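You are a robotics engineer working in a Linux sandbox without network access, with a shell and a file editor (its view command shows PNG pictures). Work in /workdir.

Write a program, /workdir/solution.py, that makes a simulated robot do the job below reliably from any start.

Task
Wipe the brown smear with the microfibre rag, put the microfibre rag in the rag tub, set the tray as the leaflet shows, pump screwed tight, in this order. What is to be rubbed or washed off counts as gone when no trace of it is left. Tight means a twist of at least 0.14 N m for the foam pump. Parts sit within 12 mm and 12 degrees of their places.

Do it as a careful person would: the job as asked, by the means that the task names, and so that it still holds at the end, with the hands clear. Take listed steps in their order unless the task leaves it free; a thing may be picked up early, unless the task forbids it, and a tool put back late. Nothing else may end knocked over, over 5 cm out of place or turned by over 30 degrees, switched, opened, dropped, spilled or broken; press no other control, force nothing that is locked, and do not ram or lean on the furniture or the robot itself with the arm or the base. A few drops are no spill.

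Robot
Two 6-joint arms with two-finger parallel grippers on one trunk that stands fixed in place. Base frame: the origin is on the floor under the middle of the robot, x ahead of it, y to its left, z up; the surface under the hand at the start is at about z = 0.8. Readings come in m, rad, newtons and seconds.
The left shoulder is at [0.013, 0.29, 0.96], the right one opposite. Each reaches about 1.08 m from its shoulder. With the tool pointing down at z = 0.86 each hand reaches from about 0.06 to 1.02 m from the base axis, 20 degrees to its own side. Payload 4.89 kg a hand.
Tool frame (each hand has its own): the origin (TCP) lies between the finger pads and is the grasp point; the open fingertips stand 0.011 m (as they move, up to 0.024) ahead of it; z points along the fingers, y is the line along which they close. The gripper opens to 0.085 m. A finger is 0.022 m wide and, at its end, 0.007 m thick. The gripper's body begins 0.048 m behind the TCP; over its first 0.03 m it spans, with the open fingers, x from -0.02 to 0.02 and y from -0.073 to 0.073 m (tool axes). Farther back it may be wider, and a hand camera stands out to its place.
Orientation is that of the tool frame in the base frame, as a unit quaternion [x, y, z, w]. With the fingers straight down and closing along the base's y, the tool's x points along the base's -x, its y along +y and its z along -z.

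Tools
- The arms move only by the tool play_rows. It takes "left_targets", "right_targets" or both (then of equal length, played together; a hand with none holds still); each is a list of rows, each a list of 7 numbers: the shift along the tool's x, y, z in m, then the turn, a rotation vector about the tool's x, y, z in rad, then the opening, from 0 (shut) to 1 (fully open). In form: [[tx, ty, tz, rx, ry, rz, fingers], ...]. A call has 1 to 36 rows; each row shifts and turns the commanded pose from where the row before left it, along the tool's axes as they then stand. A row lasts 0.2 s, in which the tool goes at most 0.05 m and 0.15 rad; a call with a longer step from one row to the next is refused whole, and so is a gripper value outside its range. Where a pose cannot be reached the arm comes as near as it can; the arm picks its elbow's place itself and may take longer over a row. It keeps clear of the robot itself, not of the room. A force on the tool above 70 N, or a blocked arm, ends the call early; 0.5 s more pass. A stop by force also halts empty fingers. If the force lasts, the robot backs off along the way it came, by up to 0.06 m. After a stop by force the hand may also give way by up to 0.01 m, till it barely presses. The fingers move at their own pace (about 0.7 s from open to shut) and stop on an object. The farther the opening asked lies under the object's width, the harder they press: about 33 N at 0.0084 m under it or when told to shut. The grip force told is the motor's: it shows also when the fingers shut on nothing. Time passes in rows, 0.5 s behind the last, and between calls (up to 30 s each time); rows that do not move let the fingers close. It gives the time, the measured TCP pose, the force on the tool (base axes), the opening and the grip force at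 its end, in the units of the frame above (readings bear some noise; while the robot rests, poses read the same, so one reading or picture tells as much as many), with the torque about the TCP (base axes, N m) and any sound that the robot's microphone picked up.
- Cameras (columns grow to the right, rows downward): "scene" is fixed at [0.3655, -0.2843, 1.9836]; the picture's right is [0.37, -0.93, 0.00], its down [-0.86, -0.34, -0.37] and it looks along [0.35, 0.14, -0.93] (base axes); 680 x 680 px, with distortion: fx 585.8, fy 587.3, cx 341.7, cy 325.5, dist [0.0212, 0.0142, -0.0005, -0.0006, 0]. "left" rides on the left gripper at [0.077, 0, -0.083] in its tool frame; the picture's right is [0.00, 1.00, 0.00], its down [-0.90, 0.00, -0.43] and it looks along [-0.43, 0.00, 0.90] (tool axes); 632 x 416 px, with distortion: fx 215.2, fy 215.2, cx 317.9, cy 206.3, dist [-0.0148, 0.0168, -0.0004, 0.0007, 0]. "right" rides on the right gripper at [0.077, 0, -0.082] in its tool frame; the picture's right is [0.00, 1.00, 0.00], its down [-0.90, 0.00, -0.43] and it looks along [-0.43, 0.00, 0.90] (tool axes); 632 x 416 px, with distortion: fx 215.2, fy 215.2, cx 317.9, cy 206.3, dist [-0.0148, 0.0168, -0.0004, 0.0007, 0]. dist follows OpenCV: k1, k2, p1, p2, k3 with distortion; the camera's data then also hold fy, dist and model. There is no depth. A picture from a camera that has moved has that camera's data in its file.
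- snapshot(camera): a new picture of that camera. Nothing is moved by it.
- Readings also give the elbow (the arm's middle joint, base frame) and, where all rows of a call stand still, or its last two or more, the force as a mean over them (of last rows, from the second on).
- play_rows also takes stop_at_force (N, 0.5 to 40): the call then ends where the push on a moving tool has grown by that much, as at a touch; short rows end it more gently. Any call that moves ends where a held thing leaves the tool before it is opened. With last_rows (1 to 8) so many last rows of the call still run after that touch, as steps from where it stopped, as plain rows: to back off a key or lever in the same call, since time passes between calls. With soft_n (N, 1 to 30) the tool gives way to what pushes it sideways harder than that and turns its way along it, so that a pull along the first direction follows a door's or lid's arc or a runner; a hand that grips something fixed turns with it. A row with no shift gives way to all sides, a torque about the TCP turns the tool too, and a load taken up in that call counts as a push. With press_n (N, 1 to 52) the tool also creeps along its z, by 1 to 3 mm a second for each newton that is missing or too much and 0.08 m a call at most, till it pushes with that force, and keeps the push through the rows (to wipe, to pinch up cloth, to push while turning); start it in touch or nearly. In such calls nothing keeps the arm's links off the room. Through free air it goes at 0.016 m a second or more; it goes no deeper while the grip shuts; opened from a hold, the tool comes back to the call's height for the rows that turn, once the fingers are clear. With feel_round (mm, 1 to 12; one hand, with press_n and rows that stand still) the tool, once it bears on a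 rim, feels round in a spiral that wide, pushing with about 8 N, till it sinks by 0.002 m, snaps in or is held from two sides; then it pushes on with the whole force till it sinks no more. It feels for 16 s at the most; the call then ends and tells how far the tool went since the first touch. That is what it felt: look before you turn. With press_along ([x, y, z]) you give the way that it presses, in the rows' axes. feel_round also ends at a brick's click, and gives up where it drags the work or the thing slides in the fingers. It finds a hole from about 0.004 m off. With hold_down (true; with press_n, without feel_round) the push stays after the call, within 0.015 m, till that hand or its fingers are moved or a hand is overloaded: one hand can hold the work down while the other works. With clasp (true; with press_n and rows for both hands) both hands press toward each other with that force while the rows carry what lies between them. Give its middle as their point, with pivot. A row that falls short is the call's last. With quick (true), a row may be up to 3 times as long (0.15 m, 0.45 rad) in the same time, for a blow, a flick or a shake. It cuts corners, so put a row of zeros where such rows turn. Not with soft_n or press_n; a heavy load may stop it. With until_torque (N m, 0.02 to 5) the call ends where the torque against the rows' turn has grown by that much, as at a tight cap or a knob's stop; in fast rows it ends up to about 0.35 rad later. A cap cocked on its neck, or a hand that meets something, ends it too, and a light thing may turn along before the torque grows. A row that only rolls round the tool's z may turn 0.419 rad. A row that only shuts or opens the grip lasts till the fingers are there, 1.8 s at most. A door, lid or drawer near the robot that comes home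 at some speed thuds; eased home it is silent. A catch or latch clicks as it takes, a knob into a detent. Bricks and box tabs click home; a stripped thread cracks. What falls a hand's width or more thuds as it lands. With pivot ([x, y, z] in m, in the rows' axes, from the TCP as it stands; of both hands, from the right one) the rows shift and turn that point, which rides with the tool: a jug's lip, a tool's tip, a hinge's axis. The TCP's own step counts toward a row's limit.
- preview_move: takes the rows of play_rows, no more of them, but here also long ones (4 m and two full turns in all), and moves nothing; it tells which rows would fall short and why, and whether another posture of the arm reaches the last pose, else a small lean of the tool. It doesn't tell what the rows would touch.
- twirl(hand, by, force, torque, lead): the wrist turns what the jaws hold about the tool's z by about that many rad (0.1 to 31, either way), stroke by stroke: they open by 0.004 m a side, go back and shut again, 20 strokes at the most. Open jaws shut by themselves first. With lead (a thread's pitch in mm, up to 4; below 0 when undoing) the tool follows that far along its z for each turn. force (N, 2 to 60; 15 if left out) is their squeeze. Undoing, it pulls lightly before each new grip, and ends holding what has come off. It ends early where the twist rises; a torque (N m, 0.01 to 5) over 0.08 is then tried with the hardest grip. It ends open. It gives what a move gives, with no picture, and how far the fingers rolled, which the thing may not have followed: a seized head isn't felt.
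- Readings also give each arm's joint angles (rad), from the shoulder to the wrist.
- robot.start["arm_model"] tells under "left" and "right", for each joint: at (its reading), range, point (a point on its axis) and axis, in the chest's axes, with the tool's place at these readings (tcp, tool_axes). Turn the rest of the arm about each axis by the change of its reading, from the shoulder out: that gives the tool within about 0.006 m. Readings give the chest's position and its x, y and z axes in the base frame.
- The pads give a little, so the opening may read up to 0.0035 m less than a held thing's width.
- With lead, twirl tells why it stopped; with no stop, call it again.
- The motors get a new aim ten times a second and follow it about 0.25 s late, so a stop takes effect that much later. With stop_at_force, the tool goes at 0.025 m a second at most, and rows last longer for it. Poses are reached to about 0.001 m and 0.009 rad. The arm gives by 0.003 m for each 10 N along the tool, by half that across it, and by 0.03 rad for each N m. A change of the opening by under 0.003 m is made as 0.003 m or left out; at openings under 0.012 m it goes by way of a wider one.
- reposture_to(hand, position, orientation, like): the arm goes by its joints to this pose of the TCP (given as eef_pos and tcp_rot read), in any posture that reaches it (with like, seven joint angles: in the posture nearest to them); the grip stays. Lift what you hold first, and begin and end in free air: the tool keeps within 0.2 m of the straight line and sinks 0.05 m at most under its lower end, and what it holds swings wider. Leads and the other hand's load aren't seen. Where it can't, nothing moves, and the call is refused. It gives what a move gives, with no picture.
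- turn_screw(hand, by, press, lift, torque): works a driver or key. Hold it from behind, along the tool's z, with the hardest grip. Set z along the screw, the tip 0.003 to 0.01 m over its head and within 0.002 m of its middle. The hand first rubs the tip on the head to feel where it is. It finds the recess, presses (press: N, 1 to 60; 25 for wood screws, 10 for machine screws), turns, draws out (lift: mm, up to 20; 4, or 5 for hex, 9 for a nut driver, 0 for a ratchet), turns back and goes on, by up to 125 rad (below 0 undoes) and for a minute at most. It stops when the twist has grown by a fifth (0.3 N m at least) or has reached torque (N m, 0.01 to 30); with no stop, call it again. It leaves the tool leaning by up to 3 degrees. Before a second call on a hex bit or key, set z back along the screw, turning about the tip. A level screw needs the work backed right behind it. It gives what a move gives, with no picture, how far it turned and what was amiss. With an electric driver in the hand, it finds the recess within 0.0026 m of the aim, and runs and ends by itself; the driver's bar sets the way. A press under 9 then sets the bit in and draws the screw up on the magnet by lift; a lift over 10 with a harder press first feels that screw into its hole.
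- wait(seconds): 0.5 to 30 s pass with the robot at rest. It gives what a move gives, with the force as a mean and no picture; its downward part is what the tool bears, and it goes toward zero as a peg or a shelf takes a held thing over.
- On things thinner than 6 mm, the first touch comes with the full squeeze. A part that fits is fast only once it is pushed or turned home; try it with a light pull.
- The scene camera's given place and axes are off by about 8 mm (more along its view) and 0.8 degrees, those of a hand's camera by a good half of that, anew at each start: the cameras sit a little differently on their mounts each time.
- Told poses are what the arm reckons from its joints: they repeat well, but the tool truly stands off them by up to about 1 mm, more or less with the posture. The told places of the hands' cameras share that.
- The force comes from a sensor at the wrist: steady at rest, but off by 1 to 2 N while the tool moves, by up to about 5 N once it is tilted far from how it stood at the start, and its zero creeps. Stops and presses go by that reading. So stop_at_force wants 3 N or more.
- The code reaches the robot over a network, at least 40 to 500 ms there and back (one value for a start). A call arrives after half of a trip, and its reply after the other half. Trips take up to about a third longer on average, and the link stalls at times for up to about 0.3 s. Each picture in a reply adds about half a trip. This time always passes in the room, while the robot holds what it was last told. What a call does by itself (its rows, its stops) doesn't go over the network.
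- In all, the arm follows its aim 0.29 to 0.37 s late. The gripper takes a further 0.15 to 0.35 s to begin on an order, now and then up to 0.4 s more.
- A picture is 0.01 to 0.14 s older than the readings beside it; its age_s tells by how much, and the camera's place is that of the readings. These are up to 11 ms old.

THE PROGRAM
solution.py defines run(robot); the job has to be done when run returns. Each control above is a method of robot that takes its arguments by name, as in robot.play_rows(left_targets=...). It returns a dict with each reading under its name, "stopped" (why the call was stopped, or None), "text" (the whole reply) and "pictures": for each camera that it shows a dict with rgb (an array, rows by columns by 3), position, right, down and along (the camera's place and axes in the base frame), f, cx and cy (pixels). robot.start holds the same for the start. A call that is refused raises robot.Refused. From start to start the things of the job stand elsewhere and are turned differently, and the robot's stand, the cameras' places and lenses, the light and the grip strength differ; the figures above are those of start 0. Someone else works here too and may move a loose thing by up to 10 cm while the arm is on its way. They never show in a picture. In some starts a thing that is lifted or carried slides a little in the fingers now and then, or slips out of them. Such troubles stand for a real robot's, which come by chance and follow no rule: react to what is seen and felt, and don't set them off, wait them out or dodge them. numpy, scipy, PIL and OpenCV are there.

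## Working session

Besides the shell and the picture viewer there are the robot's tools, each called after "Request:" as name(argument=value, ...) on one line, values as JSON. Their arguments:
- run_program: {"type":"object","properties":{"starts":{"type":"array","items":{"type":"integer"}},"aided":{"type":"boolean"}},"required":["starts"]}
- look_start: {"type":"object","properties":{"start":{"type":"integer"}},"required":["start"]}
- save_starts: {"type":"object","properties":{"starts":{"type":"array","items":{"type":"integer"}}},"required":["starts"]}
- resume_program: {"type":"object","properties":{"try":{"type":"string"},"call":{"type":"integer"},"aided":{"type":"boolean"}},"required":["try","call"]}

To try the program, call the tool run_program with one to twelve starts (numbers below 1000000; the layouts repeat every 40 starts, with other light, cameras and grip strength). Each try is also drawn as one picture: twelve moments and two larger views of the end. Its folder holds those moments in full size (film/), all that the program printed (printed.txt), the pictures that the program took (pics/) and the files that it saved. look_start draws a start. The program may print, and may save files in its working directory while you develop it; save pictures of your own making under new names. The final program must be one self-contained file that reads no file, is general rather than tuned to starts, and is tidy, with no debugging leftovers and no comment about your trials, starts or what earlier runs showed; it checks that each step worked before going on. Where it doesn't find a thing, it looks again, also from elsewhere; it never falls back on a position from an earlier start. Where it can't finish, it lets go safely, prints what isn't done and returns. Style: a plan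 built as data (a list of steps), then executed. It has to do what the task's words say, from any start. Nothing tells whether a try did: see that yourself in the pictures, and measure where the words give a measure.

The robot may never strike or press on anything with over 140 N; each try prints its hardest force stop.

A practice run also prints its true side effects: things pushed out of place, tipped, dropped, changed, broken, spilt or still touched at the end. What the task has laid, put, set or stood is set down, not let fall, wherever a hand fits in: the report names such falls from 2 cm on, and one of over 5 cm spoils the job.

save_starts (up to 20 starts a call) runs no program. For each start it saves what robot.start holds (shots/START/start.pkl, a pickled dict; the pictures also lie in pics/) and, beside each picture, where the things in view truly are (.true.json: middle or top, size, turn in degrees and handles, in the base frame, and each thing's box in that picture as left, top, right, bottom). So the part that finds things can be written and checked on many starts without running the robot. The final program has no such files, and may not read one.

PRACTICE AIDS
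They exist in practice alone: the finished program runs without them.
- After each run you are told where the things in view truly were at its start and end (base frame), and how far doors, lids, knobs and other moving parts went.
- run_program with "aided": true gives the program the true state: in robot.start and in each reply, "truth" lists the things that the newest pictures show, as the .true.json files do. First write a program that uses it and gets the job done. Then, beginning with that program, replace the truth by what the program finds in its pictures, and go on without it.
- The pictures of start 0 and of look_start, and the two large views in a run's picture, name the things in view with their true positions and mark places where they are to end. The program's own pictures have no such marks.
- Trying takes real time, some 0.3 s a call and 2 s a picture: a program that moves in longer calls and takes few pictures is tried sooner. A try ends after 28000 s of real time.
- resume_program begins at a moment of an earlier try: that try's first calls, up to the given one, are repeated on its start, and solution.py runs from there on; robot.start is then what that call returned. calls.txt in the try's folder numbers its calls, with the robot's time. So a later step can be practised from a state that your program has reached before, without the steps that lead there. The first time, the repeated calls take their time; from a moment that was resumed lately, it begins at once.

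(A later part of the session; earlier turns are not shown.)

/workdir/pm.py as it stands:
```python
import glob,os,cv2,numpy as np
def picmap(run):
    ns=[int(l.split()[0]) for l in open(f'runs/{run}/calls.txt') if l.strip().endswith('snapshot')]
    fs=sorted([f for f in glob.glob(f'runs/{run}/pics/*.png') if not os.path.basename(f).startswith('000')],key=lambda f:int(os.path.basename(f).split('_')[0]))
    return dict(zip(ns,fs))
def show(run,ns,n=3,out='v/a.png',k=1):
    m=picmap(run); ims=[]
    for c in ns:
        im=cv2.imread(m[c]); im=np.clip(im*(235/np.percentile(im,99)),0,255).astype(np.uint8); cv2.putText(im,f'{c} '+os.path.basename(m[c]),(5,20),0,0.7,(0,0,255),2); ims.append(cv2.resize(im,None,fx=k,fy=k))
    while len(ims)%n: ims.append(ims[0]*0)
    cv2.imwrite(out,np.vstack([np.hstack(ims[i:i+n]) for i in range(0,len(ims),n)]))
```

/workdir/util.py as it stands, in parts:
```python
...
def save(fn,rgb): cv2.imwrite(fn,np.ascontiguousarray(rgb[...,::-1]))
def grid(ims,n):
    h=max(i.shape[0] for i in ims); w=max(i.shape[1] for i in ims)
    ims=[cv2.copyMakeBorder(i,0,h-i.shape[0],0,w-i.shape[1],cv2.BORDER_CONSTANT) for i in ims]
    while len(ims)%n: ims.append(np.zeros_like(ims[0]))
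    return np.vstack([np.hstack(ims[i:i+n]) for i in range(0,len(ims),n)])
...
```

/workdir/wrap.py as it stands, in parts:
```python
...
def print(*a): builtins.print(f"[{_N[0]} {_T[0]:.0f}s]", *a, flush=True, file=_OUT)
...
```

View /workdir/v/a.png

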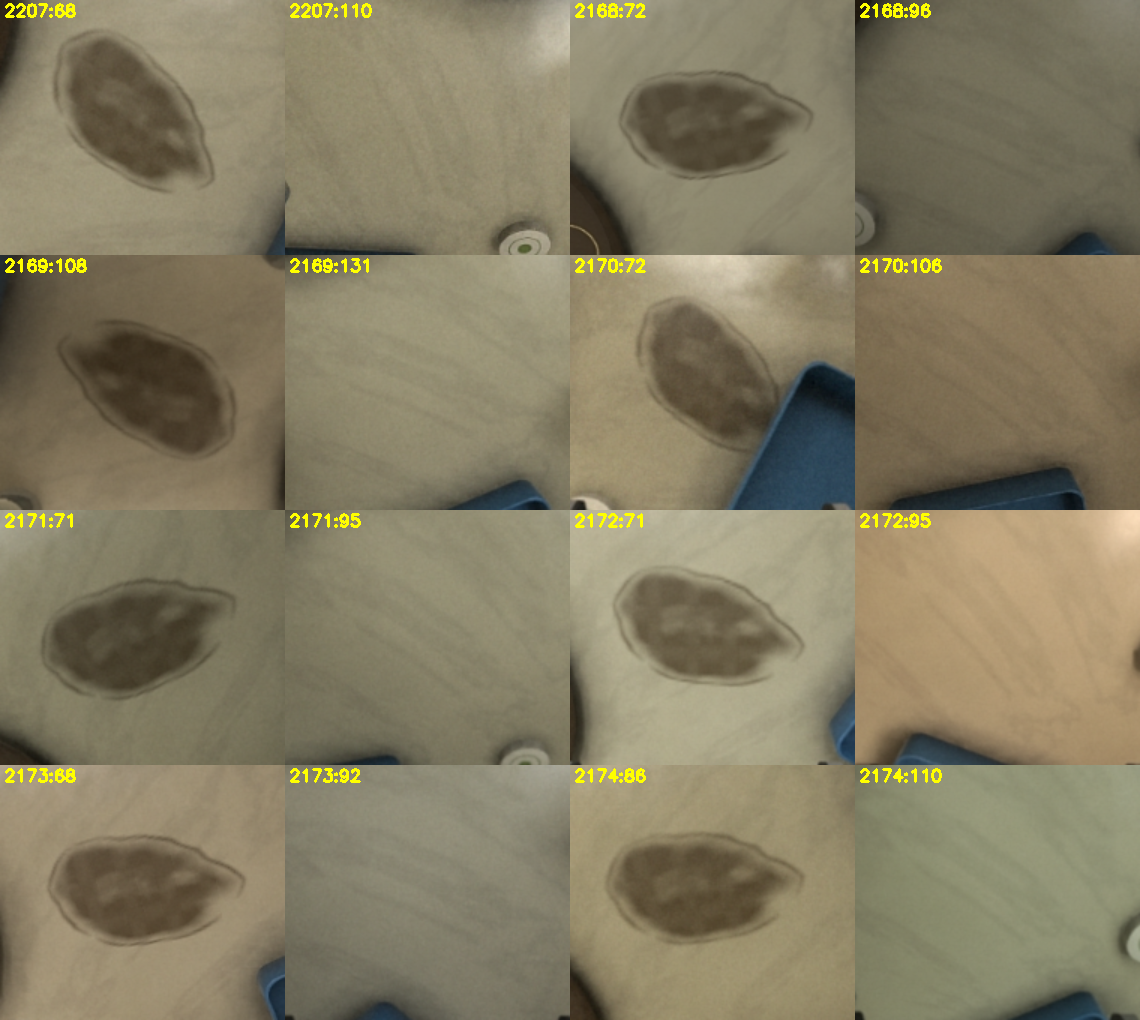

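Request:
run_program(starts=[2175,2176,2177,2178,2179,2180,2181,2182], aided=false)

```text
start 2175: the program ran to its end; ended at 789 s after 353 calls; force stops 0; side effects: none; picture: runs/063_start2175/film.png
truly, at the start (base frame, m): microfibre rag middle [0.588, -0.125, 0.807], its own corners [[0.485, -0.081, 0.805], [0.481, -0.093, 0.808], [0.679, -0.072, 0.807], [0.683, -0.071, 0.805]], 53% lying open; brown smear middle [0.578, 0.135, 0.8], turned -90.0 degrees; tub top [0.596, 0.351, 0.804], turned -113.0 degrees; guest tray middle [0.592, -0.125, 0.812], turned -93.0 degrees; foam wash bottle middle [0.615, -0.373, 0.862], turned 154.0 degrees; miniature block middle [0.637, -0.62, 0.812], turned -163.0 degrees; body lotion miniature middle [0.663, -0.512, 0.841], turned -122.0 degrees; mouth rinse miniature middle [0.493, -0.323, 0.841], turned -15.0 degrees; face gel miniature middle [0.486, -0.489, 0.841], turned -160.0 degrees; tooth glass middle [0.542, 0.16, 0.843], turned -53.0 degrees; glass cover middle [0.905, 0.115, 0.808], turned -164.0 degrees; tooth glass middle [0.806, 0.059, 0.843], turned 76.0 degrees; glass cover middle [0.67, 0.127, 0.808], turned -129.0 degrees; china dish middle [0.382, -0.465, 0.808], turned 77.0 degrees; guest soap middle [0.8, -0.584, 0.811], turned 97.0 degrees; foam pump middle [0.771, -0.454, 0.817], turned 21.0 degrees
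truly, at the end (base frame, m): microfibre rag middle [0.596, 0.349, 0.817], its own corners [[0.581, 0.307, 0.805], [0.597, 0.306, 0.805], [0.531, 0.368, 0.807], [0.525, 0.359, 0.805]], 28% lying open; tub top [0.597, 0.353, 0.804], turned -113.0 degrees; guest tray middle [0.592, -0.125, 0.812], turned -93.0 degrees; foam wash bottle middle [0.675, -0.133, 0.866], turned -95.0 degrees; miniature block middle [0.513, -0.122, 0.816], turned -93.0 degrees; body lotion miniature middle [0.515, -0.082, 0.85], turned -91.0 degrees; mouth rinse miniature middle [0.513, -0.123, 0.85], turned -91.0 degrees; face gel miniature middle [0.511, -0.163, 0.85], turned -94.0 degrees; tooth glass middle [0.616, -0.037, 0.847], turned -76.0 degrees; glass cover middle [0.615, -0.036, 0.884], turned 178.0 degrees; tooth glass middle [0.604, -0.215, 0.847], turned 45.0 degrees; glass cover middle [0.603, -0.214, 0.884], turned -125.0 degrees; china dish middle [0.592, -0.126, 0.812], turned 87.0 degrees; guest soap middle [0.593, -0.126, 0.819], turned 86.0 degrees; foam pump middle [0.667, -0.132, 0.904], turned -95.0 degrees; rag tub middle [0.597, 0.353, 0.822], turned -113.0 degrees
done: find the things
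done: clear the smear
done: wipe the smear
done: put the rag in the tub
done: leave the tub in its place
done: leave the tray in its place
setback (stand the bottle on the tray): the bottle has slipped out of the fingers
done: stand the bottle on the tray
done: put the pump in the bottle
the pump is tight after 9.5 rad, under a twist of 0.50 N m
done: screw the pump tight
done: put the bottle in its place
done: put the dish in its place
done: put the soap in its place
done: put the right glass in its place
done: put the left glass in its place
done: put the right cover in its place
done: put the left cover in its place
done: put the block in its place
done: put the orange miniature in its place
done: put the blue miniature in its place
done: put the pink miniature in its place
done: check the tray
done: clear the hands

start 2176: the program ran to its end; ended at 900 s after 374 calls; force stops 0; side effects: none; picture: runs/063_start2176/film.png
truly, at the start (base frame, m): microfibre rag middle [0.697, -0.034, 0.807], its own corners [[0.587, -0.011, 0.805], [0.586, -0.023, 0.808], [0.776, 0.035, 0.807], [0.78, 0.037, 0.805]], 53% lying open; brown smear middle [0.678, 0.235, 0.8], turned -90.0 degrees; tub top [0.814, 0.457, 0.804], turned -118.0 degrees; guest tray middle [0.701, -0.034, 0.812], turned -82.0 degrees; foam wash bottle middle [0.79, -0.286, 0.862], turned 36.0 degrees; miniature block middle [0.533, -0.344, 0.812], turned -71.0 degrees; body lotion miniature middle [0.996, -0.301, 0.841], turned -178.0 degrees; mouth rinse miniature middle [0.645, -0.285, 0.841], turned 62.0 degrees; face gel miniature middle [0.698, -0.255, 0.841], turned 68.0 degrees; tooth glass middle [0.622, 0.205, 0.843], turned 136.0 degrees; glass cover middle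 [0.769, 0.203, 0.808], turned -10.0 degrees; tooth glass middle [0.919, 0.29, 0.843], turned 4.0 degrees; glass cover middle [0.901, 0.217, 0.808], turned -89.0 degrees; china dish middle [0.806, -0.575, 0.808], turned -119.0 degrees; guest soap middle [0.565, -0.48, 0.811], turned 46.0 degrees; foam pump middle [0.91, -0.381, 0.811], turned -63.0 degrees
truly, at the end (base frame, m): microfibre rag middle [0.817, 0.463, 0.818], its own corners [[0.798, 0.498, 0.805], [0.731, 0.502, 0.807], [0.866, 0.504, 0.805], [0.855, 0.5, 0.809]], 30% lying open; tub top [0.814, 0.457, 0.804], turned -118.0 degrees; guest tray middle [0.701, -0.034, 0.812], turned -82.0 degrees; foam wash bottle middle [0.784, -0.02, 0.866], turned -81.0 degrees; miniature block middle [0.623, -0.043, 0.816], turned -83.0 degrees; body lotion miniature middle [0.618, -0.003, 0.85], turned -82.0 degrees; mouth rinse miniature middle [0.623, -0.043, 0.85], turned -80.0 degrees; face gel miniature middle [0.628, -0.082, 0.85], turned -78.0 degrees; tooth glass middle [0.708, 0.056, 0.847], turned 81.0 degrees; glass cover middle [0.73, -0.122, 0.884], turned -20.0 degrees; tooth glass middle [0.73, -0.121, 0.847], turned -44.0 degrees; glass cover middle [0.708, 0.055, 0.884], turned -108.0 degrees; china dish middle [0.701, -0.034, 0.812], turned -82.0 degrees; guest soap middle [0.701, -0.034, 0.819], turned 96.0 degrees; foam pump middle [0.776, -0.021, 0.904], turned -83.0 degrees
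done: find the things
done: clear the smear
done: wipe the smear
done: put the rag in the tub
done: leave the tub in its place
done: leave the tray in its place
done: stand the bottle on the tray
done: put the pump in the bottle
the pump is tight after 9.4 rad, under a twist of 0.51 N m
done: screw the pump tight
done: put the bottle in its place
done: put the dish in its place
done: put the soap in its place
setback (put the right glass in its place): the right glass was not gripped: the fingers stand 0.0456 m apart
the right glass is 0.089 m from where it was
done: put the right glass in its place
done: put the left glass in its place
done: put the right cover in its place
done: put the left cover in its place
done: put the block in its place
done: put the orange miniature in its place
done: put the blue miniature in its place
the pink miniature has caught 0.018 m above its place
done: put the pink miniature in its place
done: check the tray
done: clear the hands

start 2177: the program ran to its end; ended at 780 s after 323 calls; force stops 0; side effects: none; picture: runs/063_start2177/film.png
truly, at the start (base frame, m): microfibre rag middle [0.613, -0.152, 0.807], its own corners [[0.51, -0.106, 0.805], [0.506, -0.118, 0.808], [0.704, -0.101, 0.807], [0.709, -0.099, 0.805]], 53% lying open; brown smear middle [0.578, 0.135, 0.8], turned -90.0 degrees; tub top [0.74, 0.361, 0.804], turned -56.0 degrees; guest tray middle [0.616, -0.152, 0.812], turned -94.0 degrees; foam wash bottle middle [0.739, -0.483, 0.862], turned -147.0 degrees; miniature block middle [0.648, -0.574, 0.812], turned -169.0 degrees; body lotion miniature middle [0.828, -0.411, 0.841], turned 74.0 degrees; mouth rinse miniature middle [0.585, -0.42, 0.841], turned -165.0 degrees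; face gel miniature middle [0.413, -0.486, 0.841], turned 73.0 degrees; tooth glass middle [0.823, 0.192, 0.843], turned -89.0 degrees; glass cover middle [0.615, 0.123, 0.808], turned -83.0 degrees; tooth glass middle [0.876, 0.101, 0.843], turned -92.0 degrees; glass cover middle [0.755, 0.098, 0.808], turned 57.0 degrees; china dish middle [0.489, -0.47, 0.808], turned -62.0 degrees; guest soap middle [0.85, -0.557, 0.811], turned -144.0 degrees; foam pump middle [0.694, -0.367, 0.83], turned 81.0 degrees
truly, at the end (base frame, m): microfibre rag middle [0.741, 0.378, 0.817], its own corners [[0.695, 0.406, 0.805], [0.687, 0.379, 0.805], [0.751, 0.423, 0.805], [0.74, 0.42, 0.81]], 32% lying open; tub top [0.74, 0.361, 0.804], turned -56.0 degrees; guest tray middle [0.617, -0.152, 0.812], turned -94.0 degrees; foam wash bottle middle [0.703, -0.158, 0.866], turned -94.0 degrees; miniature block middle [0.539, -0.145, 0.816], turned -94.0 degrees; body lotion miniature middle [0.541, -0.105, 0.85], turned -93.0 degrees; mouth rinse miniature middle [0.539, -0.144, 0.85], turned -96.0 degrees; face gel miniature middle [0.536, -0.185, 0.85], turned -93.0 degrees; tooth glass middle [0.628, -0.242, 0.847], turned -120.0 degrees; glass cover middle [0.64, -0.065, 0.884], turned -90.0 degrees; tooth glass middle [0.64, -0.064, 0.847], turned -116.0 degrees; glass cover middle [0.628, -0.243, 0.884], turned 34.0 degrees; china dish middle [0.616, -0.152, 0.812], turned 86.0 degrees; guest soap middle [0.613, -0.153, 0.819], turned -93.0 degrees; foam pump middle [0.695, -0.158, 0.904], turned -91.0 degrees; pump stand middle [0.711, -0.376, 0.851], turned -104.0 degrees
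done: find the things
done: clear the smear
done: wipe the smear
done: put the rag in the tub
done: leave the tub in its place
done: leave the tray in its place
done: stand the bottle on the tray
the pump has caught 0.013 m above its place
done: put the pump in the bottle
the pump is tight after 9.4 rad, under a twist of 0.26 N m
done: screw the pump tight
done: put the bottle in its place
the dish is 0.055 m from where it was
the dish is 0.020 m from where it was
done: put the dish in its place
the soap has caught 0.012 m above its place
done: put the soap in its place
done: put the right glass in its place
done: put the left glass in its place
done: put the right cover in its place
done: put the left cover in its place
done: put the block in its place
done: put the orange miniature in its place
done: put the blue miniature in its place
done: put the pink miniature in its place
done: check the tray
done: clear the hands

start 2178: the program ran to its end; ended at 792 s after 341 calls; force stops 0; side effects: none; picture: runs/063_start2178/film.png
truly, at the start (base frame, m): microfibre rag middle [0.709, -0.05, 0.807], its own corners [[0.603, -0.012, 0.805], [0.6, -0.024, 0.808], [0.797, 0.008, 0.807], [0.801, 0.01, 0.805]], 53% lying open; brown smear middle [0.628, 0.235, 0.8], turned -90.0 degrees; tub top [0.675, 0.418, 0.804], turned -105.0 degrees; guest tray middle [0.713, -0.05, 0.812], turned -90.0 degrees; foam wash bottle middle [0.818, -0.401, 0.862], turned 48.0 degrees; miniature block middle [0.495, -0.358, 0.812], turned 69.0 degrees; body lotion miniature middle [0.574, -0.452, 0.841], turned -12.0 degrees; mouth rinse miniature middle [0.92, -0.306, 0.841], turned -159.0 degrees; face gel miniature middle [0.63, -0.242, 0.841],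 turned 82.0 degrees; tooth glass middle [0.787, 0.189, 0.843], turned 4.0 degrees; glass cover middle [0.593, 0.216, 0.808], turned -87.0 degrees; tooth glass middle [0.757, 0.267, 0.843], turned -87.0 degrees; glass cover middle [0.946, 0.275, 0.808], turned -91.0 degrees; china dish middle [0.677, -0.532, 0.808], turned 43.0 degrees; guest soap middle [0.811, -0.598, 0.811], turned 44.0 degrees; foam pump middle [0.684, -0.322, 0.817], turned -113.0 degrees
truly, at the end (base frame, m): microfibre rag middle [0.675, 0.424, 0.815], its own corners [[0.67, 0.388, 0.805], [0.682, 0.375, 0.805], [0.614, 0.406, 0.808], [0.608, 0.409, 0.805]], 30% lying open; tub top [0.676, 0.429, 0.804], turned -106.0 degrees; guest tray middle [0.713, -0.05, 0.812], turned -90.0 degrees; foam wash bottle middle [0.799, -0.051, 0.866], turned -90.0 degrees; miniature block middle [0.635, -0.05, 0.816], turned 90.0 degrees; body lotion miniature middle [0.634, -0.009, 0.85], turned -89.0 degrees; mouth rinse miniature middle [0.635, -0.049, 0.85], turned -92.0 degrees; face gel miniature middle [0.635, -0.09, 0.85], turned -92.0 degrees; tooth glass middle [0.732, -0.138, 0.847], turned -15.0 degrees; glass cover middle [0.729, 0.039, 0.884], turned -80.0 degrees; tooth glass middle [0.73, 0.039, 0.847], turned -122.0 degrees; glass cover middle [0.732, -0.139, 0.884], turned -118.0 degrees; china dish middle [0.714, -0.05, 0.812], turned -88.0 degrees; guest soap middle [0.715, -0.051, 0.819], turned 92.0 degrees; foam pump middle [0.791, -0.051, 0.904], turned -91.0 degrees
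done: find the things
done: clear the smear
done: wipe the smear
done: put the rag in the tub
done: leave the tub in its place
done: leave the tray in its place
done: stand the bottle on the tray
done: put the pump in the bottle
the pump is tight after 9.5 rad, under a twist of 0.58 N m
done: screw the pump tight
done: put the bottle in its place
done: put the dish in its place
done: put the soap in its place
done: put the right glass in its place
done: put the left glass in its place
done: put the right cover in its place
done: put the left cover in its place
done: put the block in its place
done: put the orange miniature in its place
done: put the blue miniature in its place
done: put the pink miniature in its place
done: check the tray
done: clear the hands

start 2179: the program ran to its end; ended at 804 s after 340 calls; force stops 0; side effects: none; picture: runs/063_start2179/film.png
truly, at the start (base frame, m): microfibre rag middle [0.709, -0.1, 0.807], its own corners [[0.603, -0.062, 0.805], [0.6, -0.074, 0.808], [0.797, -0.042, 0.807], [0.801, -0.04, 0.805]], 53% lying open; brown smear middle [0.628, 0.185, 0.8], turned -90.0 degrees; tub top [0.826, 0.301, 0.804], turned -93.0 degrees; guest tray middle [0.713, -0.1, 0.812], turned -90.0 degrees; foam wash bottle middle [0.67, -0.622, 0.862], turned -122.0 degrees; miniature block middle [0.467, -0.267, 0.812], turned -149.0 degrees; body lotion miniature middle [0.84, -0.41, 0.841], turned 11.0 degrees; mouth rinse miniature middle [0.495, -0.477, 0.841], turned 123.0 degrees; face gel miniature middle [0.895, -0.503, 0.841], turned 67.0 degrees; tooth glass middle [0.81, 0.17, 0.843], turned 2.0 degrees; glass cover middle [0.597, 0.121, 0.808], turned -83.0 degrees; tooth glass middle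 [0.908, 0.174, 0.843], turned 95.0 degrees; glass cover middle [0.598, 0.221, 0.808], turned 121.0 degrees; china dish middle [0.602, -0.394, 0.808], turned 174.0 degrees; guest soap middle [0.987, -0.501, 0.811], turned -115.0 degrees; foam pump middle [0.934, -0.372, 0.811], turned 65.0 degrees
truly, at the end (base frame, m): microfibre rag middle [0.828, 0.308, 0.819], its own corners [[0.788, 0.348, 0.805], [0.781, 0.328, 0.805], [0.838, 0.367, 0.811], [0.845, 0.365, 0.805]], 30% lying open; tub top [0.826, 0.301, 0.804], turned -93.0 degrees; guest tray middle [0.713, -0.1, 0.812], turned -90.0 degrees; foam wash bottle middle [0.798, -0.102, 0.866], turned -89.0 degrees; miniature block middle [0.634, -0.101, 0.816], turned -90.0 degrees; body lotion miniature middle [0.635, -0.061, 0.85], turned -89.0 degrees; mouth rinse miniature middle [0.635, -0.101, 0.85], turned -91.0 degrees; face gel miniature middle [0.635, -0.141, 0.85], turned -89.0 degrees; tooth glass middle [0.73, -0.189, 0.847], turned -12.0 degrees; glass cover middle [0.73, -0.189, 0.884], turned -126.0 degrees; tooth glass middle [0.73, -0.011, 0.847], turned 70.0 degrees; glass cover middle [0.729, -0.011, 0.884], turned 107.0 degrees; china dish middle [0.713, -0.1, 0.812], turned -91.0 degrees; guest soap middle [0.714, -0.1, 0.819], turned -90.0 degrees; foam pump middle [0.79, -0.102, 0.904], turned -86.0 degrees
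done: find the things
done: clear the smear
done: wipe the smear
done: put the rag in the tub
done: leave the tub in its place
done: leave the tray in its place
done: stand the bottle on the tray
done: put the pump in the bottle
the pump is tight after 9.4 rad, under a twist of 0.26 N m
done: screw the pump tight
done: put the bottle in its place
done: put the dish in its place
done: put the soap in its place
done: put the right glass in its place
done: put the left glass in its place
done: put the right cover in its place
done: put the left cover in its place
done: put the block in its place
done: put the orange miniature in its place
done: put the blue miniature in its place
done: put the pink miniature in its place
done: check the tray
done: clear the hands

start 2180: the program ran to its end; ended at 833 s after 345 calls; force stops 0; side effects: none; picture: runs/063_start2180/film.png
truly, at the start (base frame, m): microfibre rag middle [0.699, -0.16, 0.807], its own corners [[0.592, -0.126, 0.805], [0.589, -0.139, 0.808], [0.784, -0.099, 0.807], [0.789, -0.097, 0.805]], 54% lying open; brown smear middle [0.628, 0.135, 0.8], turned -90.0 degrees; tub top [0.787, 0.359, 0.804], turned -106.0 degrees; guest tray middle [0.703, -0.16, 0.812], turned -88.0 degrees; foam wash bottle middle [0.74, -0.37, 0.862], turned -19.0 degrees; miniature block middle [0.537, -0.417, 0.812], turned -133.0 degrees; body lotion miniature middle [0.727, -0.579, 0.841], turned -165.0 degrees; mouth rinse miniature middle [0.794, -0.624, 0.841], turned -19.0 degrees; face gel miniature middle [0.89, -0.436, 0.841], turned -28.0 degrees; tooth glass middle [0.837, 0.153, 0.843], turned 146.0 degrees; glass cover middle [0.823, 0.045, 0.808], turned 91.0 degrees; tooth glass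 middle [0.571, 0.099, 0.843], turned 119.0 degrees; glass cover middle [0.694, 0.13, 0.808], turned 62.0 degrees; china dish middle [0.67, -0.672, 0.808], turned 28.0 degrees; guest soap middle [0.803, -0.468, 0.811], turned 160.0 degrees; foam pump middle [0.841, -0.538, 0.811], turned -112.0 degrees
truly, at the end (base frame, m): microfibre rag middle [0.786, 0.349, 0.816], its own corners [[0.767, 0.318, 0.805], [0.789, 0.311, 0.805], [0.732, 0.324, 0.808], [0.731, 0.325, 0.805]], 33% lying open; tub top [0.787, 0.359, 0.804], turned -106.0 degrees; guest tray middle [0.703, -0.16, 0.812], turned -88.0 degrees; foam wash bottle middle [0.787, -0.156, 0.866], turned -88.0 degrees; miniature block middle [0.625, -0.165, 0.816], turned -87.0 degrees; body lotion miniature middle [0.623, -0.125, 0.85], turned -86.0 degrees; mouth rinse miniature middle [0.626, -0.165, 0.85], turned -86.0 degrees; face gel miniature middle [0.627, -0.205, 0.85], turned -87.0 degrees; tooth glass middle [0.725, -0.248, 0.847], turned 114.0 degrees; glass cover middle [0.726, -0.248, 0.884], turned 70.0 degrees; tooth glass middle [0.716, -0.07, 0.847], turned 110.0 degrees; glass cover middle [0.715, -0.07, 0.884], turned 55.0 degrees; china dish middle [0.703, -0.16, 0.812], turned 93.0 degrees; guest soap middle [0.703, -0.159, 0.819], turned 92.0 degrees; foam pump middle [0.78, -0.156, 0.904], turned -89.0 degrees
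done: find the things
done: clear the smear
done: wipe the smear
done: put the rag in the tub
done: leave the tub in its place
done: leave the tray in its place
done: stand the bottle on the tray
done: put the pump in the bottle
the pump is tight after 9.4 rad, under a twist of 0.55 N m
done: screw the pump tight
done: put the bottle in its place
setback (put the dish in its place): the dish was not gripped: the fingers stand 0.0713 m apart
the dish is 0.070 m from where it was
done: put the dish in its place
done: put the soap in its place
done: put the right glass in its place
done: put the left glass in its place
done: put the right cover in its place
done: put the left cover in its place
done: put the block in its place
done: put the orange miniature in its place
done: put the blue miniature in its place
done: put the pink miniature in its place
done: check the tray
done: clear the hands

start 2181: the program ran to its end; ended at 805 s after 337 calls; force stops 0; side effects: none; picture: runs/063_start2181/film.png
truly, at the start (base frame, m): microfibre rag middle [0.659, -0.11, 0.807], its own corners [[0.553, -0.074, 0.805], [0.55, -0.087, 0.808], [0.745, -0.051, 0.807], [0.75, -0.049, 0.805]], 53% lying open; brown smear middle [0.578, 0.185, 0.8], turned -90.0 degrees; tub top [0.552, 0.368, 0.804], turned -124.0 degrees; guest tray middle [0.663, -0.11, 0.812], turned -89.0 degrees; foam wash bottle middle [0.789, -0.526, 0.862], turned -12.0 degrees; miniature block middle [0.59, -0.418, 0.812], turned -62.0 degrees; body lotion miniature middle [0.674, -0.305, 0.841], turned -48.0 degrees; mouth rinse miniature middle [0.682, -0.396, 0.841], turned -161.0 degrees; face gel miniature middle [0.562, -0.318, 0.841], turned 178.0 degrees; tooth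 glass middle [0.729, 0.117, 0.843], turned -40.0 degrees; glass cover middle [0.852, 0.166, 0.808], turned -73.0 degrees; tooth glass middle [0.765, 0.259, 0.843], turned 57.0 degrees; glass cover middle [0.539, 0.141, 0.808], turned -137.0 degrees; china dish middle [0.568, -0.58, 0.808], turned 161.0 degrees; guest soap middle [0.371, -0.436, 0.811], turned -176.0 degrees; foam pump middle [0.807, -0.329, 0.819], turned 135.0 degrees
truly, at the end (base frame, m): microfibre rag middle [0.547, 0.363, 0.814], its own corners [[0.539, 0.304, 0.815], [0.554, 0.296, 0.805], [0.466, 0.37, 0.807], [0.47, 0.367, 0.805]], 38% lying open; tub top [0.557, 0.373, 0.804], turned -124.0 degrees; guest tray middle [0.663, -0.11, 0.812], turned -89.0 degrees; foam wash bottle middle [0.748, -0.112, 0.866], turned -90.0 degrees; miniature block middle [0.584, -0.112, 0.816], turned -89.0 degrees; body lotion miniature middle [0.583, -0.071, 0.85], turned -90.0 degrees; mouth rinse miniature middle [0.583, -0.111, 0.85], turned -88.0 degrees; face gel miniature middle [0.585, -0.152, 0.85], turned -89.0 degrees; tooth glass middle [0.684, -0.199, 0.847], turned -52.0 degrees; glass cover middle [0.684, -0.2, 0.884], turned -96.0 degrees; tooth glass middle [0.68, -0.022, 0.847], turned 41.0 degrees; glass cover middle [0.68, -0.023, 0.884], turned -149.0 degrees; china dish middle [0.663, -0.111, 0.812], turned -89.0 degrees; guest soap middle [0.664, -0.111, 0.819], turned -88.0 degrees; foam pump middle [0.74, -0.113, 0.904], turned -87.0 degrees; rag tub middle [0.557, 0.373, 0.822], turned -124.0 degrees
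done: find the things
done: clear the smear
done: wipe the smear
done: put the rag in the tub
done: leave the tub in its place
done: leave the tray in its place
done: stand the bottle on the tray
done: put the pump in the bottle
the pump is tight after 9.4 rad, under a twist of 0.26 N m
done: screw the pump tight
done: put the bottle in its place
done: put the dish in its place
done: put the soap in its place
done: put the right glass in its place
done: put the left glass in its place
done: put the right cover in its place
done: put the left cover in its place
done: put the block in its place
done: put the orange miniature in its place
done: put the blue miniature in its place
the pink miniature has caught 0.019 m above its place
done: put the pink miniature in its place
done: check the tray
done: clear the hands

start 2182: the program ran to its end; ended at 884 s after 349 calls; force stops 0; side effects: none; picture: runs/063_start2182/film.png
truly, at the start (base frame, m): microfibre rag middle [0.699, -0.033, 0.807], its own corners [[0.59, -0.006, 0.805], [0.588, -0.019, 0.808], [0.78, 0.035, 0.807], [0.784, 0.037, 0.805]], 53% lying open; brown smear middle [0.678, 0.235, 0.8], turned -90.0 degrees; tub top [0.655, 0.451, 0.804], turned -78.0 degrees; guest tray middle [0.703, -0.032, 0.812], turned -84.0 degrees; foam wash bottle middle [0.838, -0.454, 0.862], turned -27.0 degrees; miniature block middle [0.437, -0.219, 0.812], turned -49.0 degrees; body lotion miniature middle [0.747, -0.405, 0.841], turned -20.0 degrees; mouth rinse miniature middle [0.777, -0.543, 0.841], turned 10.0 degrees; face gel miniature middle [0.603, -0.256, 0.841], turned -36.0 degrees; tooth glass middle [0.832, 0.27, 0.843], turned -125.0 degrees; glass cover middle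 [0.653, 0.212, 0.808], turned -17.0 degrees; tooth glass middle [0.652, 0.299, 0.843], turned -62.0 degrees; glass cover middle [0.914, 0.267, 0.808], turned 180.0 degrees; china dish middle [1.01, -0.427, 0.808], turned 96.0 degrees; guest soap middle [0.561, -0.371, 0.811], turned -143.0 degrees; foam pump middle [0.81, -0.318, 0.835], turned 46.0 degrees
truly, at the end (base frame, m): microfibre rag middle [0.659, 0.441, 0.816], its own corners [[0.686, 0.397, 0.805], [0.697, 0.416, 0.805], [0.648, 0.382, 0.805], [0.653, 0.388, 0.805]], 32% lying open; tub top [0.655, 0.451, 0.804], turned -78.0 degrees; guest tray middle [0.704, -0.033, 0.812], turned -84.0 degrees; foam wash bottle middle [0.788, -0.02, 0.866], turned -85.0 degrees; miniature block middle [0.625, -0.041, 0.816], turned -84.0 degrees; body lotion miniature middle [0.621, -0.002, 0.85], turned -87.0 degrees; mouth rinse miniature middle [0.626, -0.04, 0.85], turned -82.0 degrees; face gel miniature middle [0.629, -0.081, 0.85], turned -86.0 degrees; tooth glass middle [0.731, -0.12, 0.847], turned -161.0 degrees; glass cover middle [0.732, -0.12, 0.884], turned -50.0 degrees; tooth glass middle [0.712, 0.058, 0.847], turned -93.0 degrees; glass cover middle [0.713, 0.058, 0.884], turned 156.0 degrees; china dish middle [0.702, -0.033, 0.812], turned 96.0 degrees; guest soap middle [0.702, -0.033, 0.819], turned -84.0 degrees; foam pump middle [0.78, -0.021, 0.904], turned -83.0 degrees
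done: find the things
done: clear the smear
done: wipe the smear
done: put the rag in the tub
done: leave the tub in its place
done: leave the tray in its place
done: stand the bottle on the tray
done: put the pump in the bottle
the pump is tight after 9.5 rad, under a twist of 0.40 N m
done: screw the pump tight
done: put the bottle in its place
done: put the dish in its place
done: put the soap in its place
done: put the right glass in its place
done: put the left glass in its place
done: put the right cover in its place
done: put the left cover in its place
done: put the block in its place
done: put the orange miniature in its place
done: put the blue miniature in its place
done: put the pink miniature in its place
done: check the tray
done: clear the hands
```

```bash
cd /workdir && cat > ends_063.txt <<'E'
2175|578 135|592 -125 -93|675 -133 -95|513 -122 -93|515 -82 -91|513 -123 -91|511 -163 -94|616 -37|615 -36|604 -215|603 -214|592 -126 87|593 -126 86|667 -132 -95
2176|678 235|701 -34 -82|784 -20 -81|623 -43 -83|618 -3 -82|623 -43 -80|628 -82 -78|708 56|730 -122|730 -121|708 55|701 -34 -82|701 -34 96|776 -21 -83
2177|578 135|617 -152 -94|703 -158 -94|539 -145 -94|541 -105 -93|539 -144 -96|536 -185 -93|628 -242|640 -65|640 -64|628 -243|616 -152 86|613 -153 -93|695 -158 -91
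2178|628 235|713 -50 -90|799 -51 -90|635 -50 90|634 -9 -89|635 -49 -92|635 -90 -92|732 -138|729 39|730 39|732 -139|714 -50 -88|715 -51 92|791 -51 -91
2179|628 185|713 -100 -90|798 -102 -89|634 -101 -90|635 -61 -89|635 -101 -91|635 -141 -89|730 -189|730 -189|730 -11|729 -11|713 -100 -91|714 -100 -90|790 -102 -86
2180|628 135|703 -160 -88|787 -156 -88|625 -165 -87|623 -125 -86|626 -165 -86|627 -205 -87|725 -248|726 -248|716 -70|715 -70|703 -160 93|703 -159 92|780 -156 -89
2181|578 185|663 -110 -89|748 -112 -90|584 -112 -89|583 -71 -90|583 -111 -88|585 -152 -89|684 -199|684 -200|680 -22|680 -23|663 -111 -89|664 -111 -88|740 -113 -87
2182|678 235|704 -33 -84|788 -20 -85|625 -41 -84|621 -2 -87|626 -40 -82|629 -81 -86|731 -120|732 -120|712 58|713 58|702 -33 96|702 -33 -84|780 -21 -83
E
OMP_NUM_THREADS=1 python meas.py 063; python - <<'E'
import glob,cv2,numpy as np
from util import grid,save
ims=[]
for d in sorted(glob.glob('runs/062_*')+glob.glob('runs/063_*')):
    im=cv2.imread(sorted(glob.glob(d+'/film/*.png'))[-1])[...,::-1]
    im=np.clip(im*(235/np.percentile(im,99.5)),0,255).astype(np.uint8); im=cv2.resize(im,(380,380),interpolation=cv2.INTER_AREA); cv2.putText(im,d[-4:],(4,18),0,.6,(255,255,0),2); ims.append(im)
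save('v/b.png',grid(ims,4))
from pm import *
m=picmap('063_start2175'); ns=[n for n in m if 84<=n<=122]; print(ns); show('063_start2175',ns[:12],4,'v/c.png',.55)
E
cmp solution.py final_062.py && cmp solution.py runs/063_start2182/solution.py && echo same
```

```text
2175 worst 3.9 mm, 2 deg
2176 worst 2.7 mm, 4 deg
2177 worst 4.1 mm, 3 deg
2178 worst 2.2 mm, 2 deg
2179 worst 2.0 mm, 4 deg
2180 worst 3.2 mm, 2 deg
2181 worst 4.4 mm, 2 deg
2182 worst 4.1 mm, 3 deg
[85, 87, 89, 95, 97, 99, 101, 103, 108, 110, 115, 117, 119, 121]
same
```

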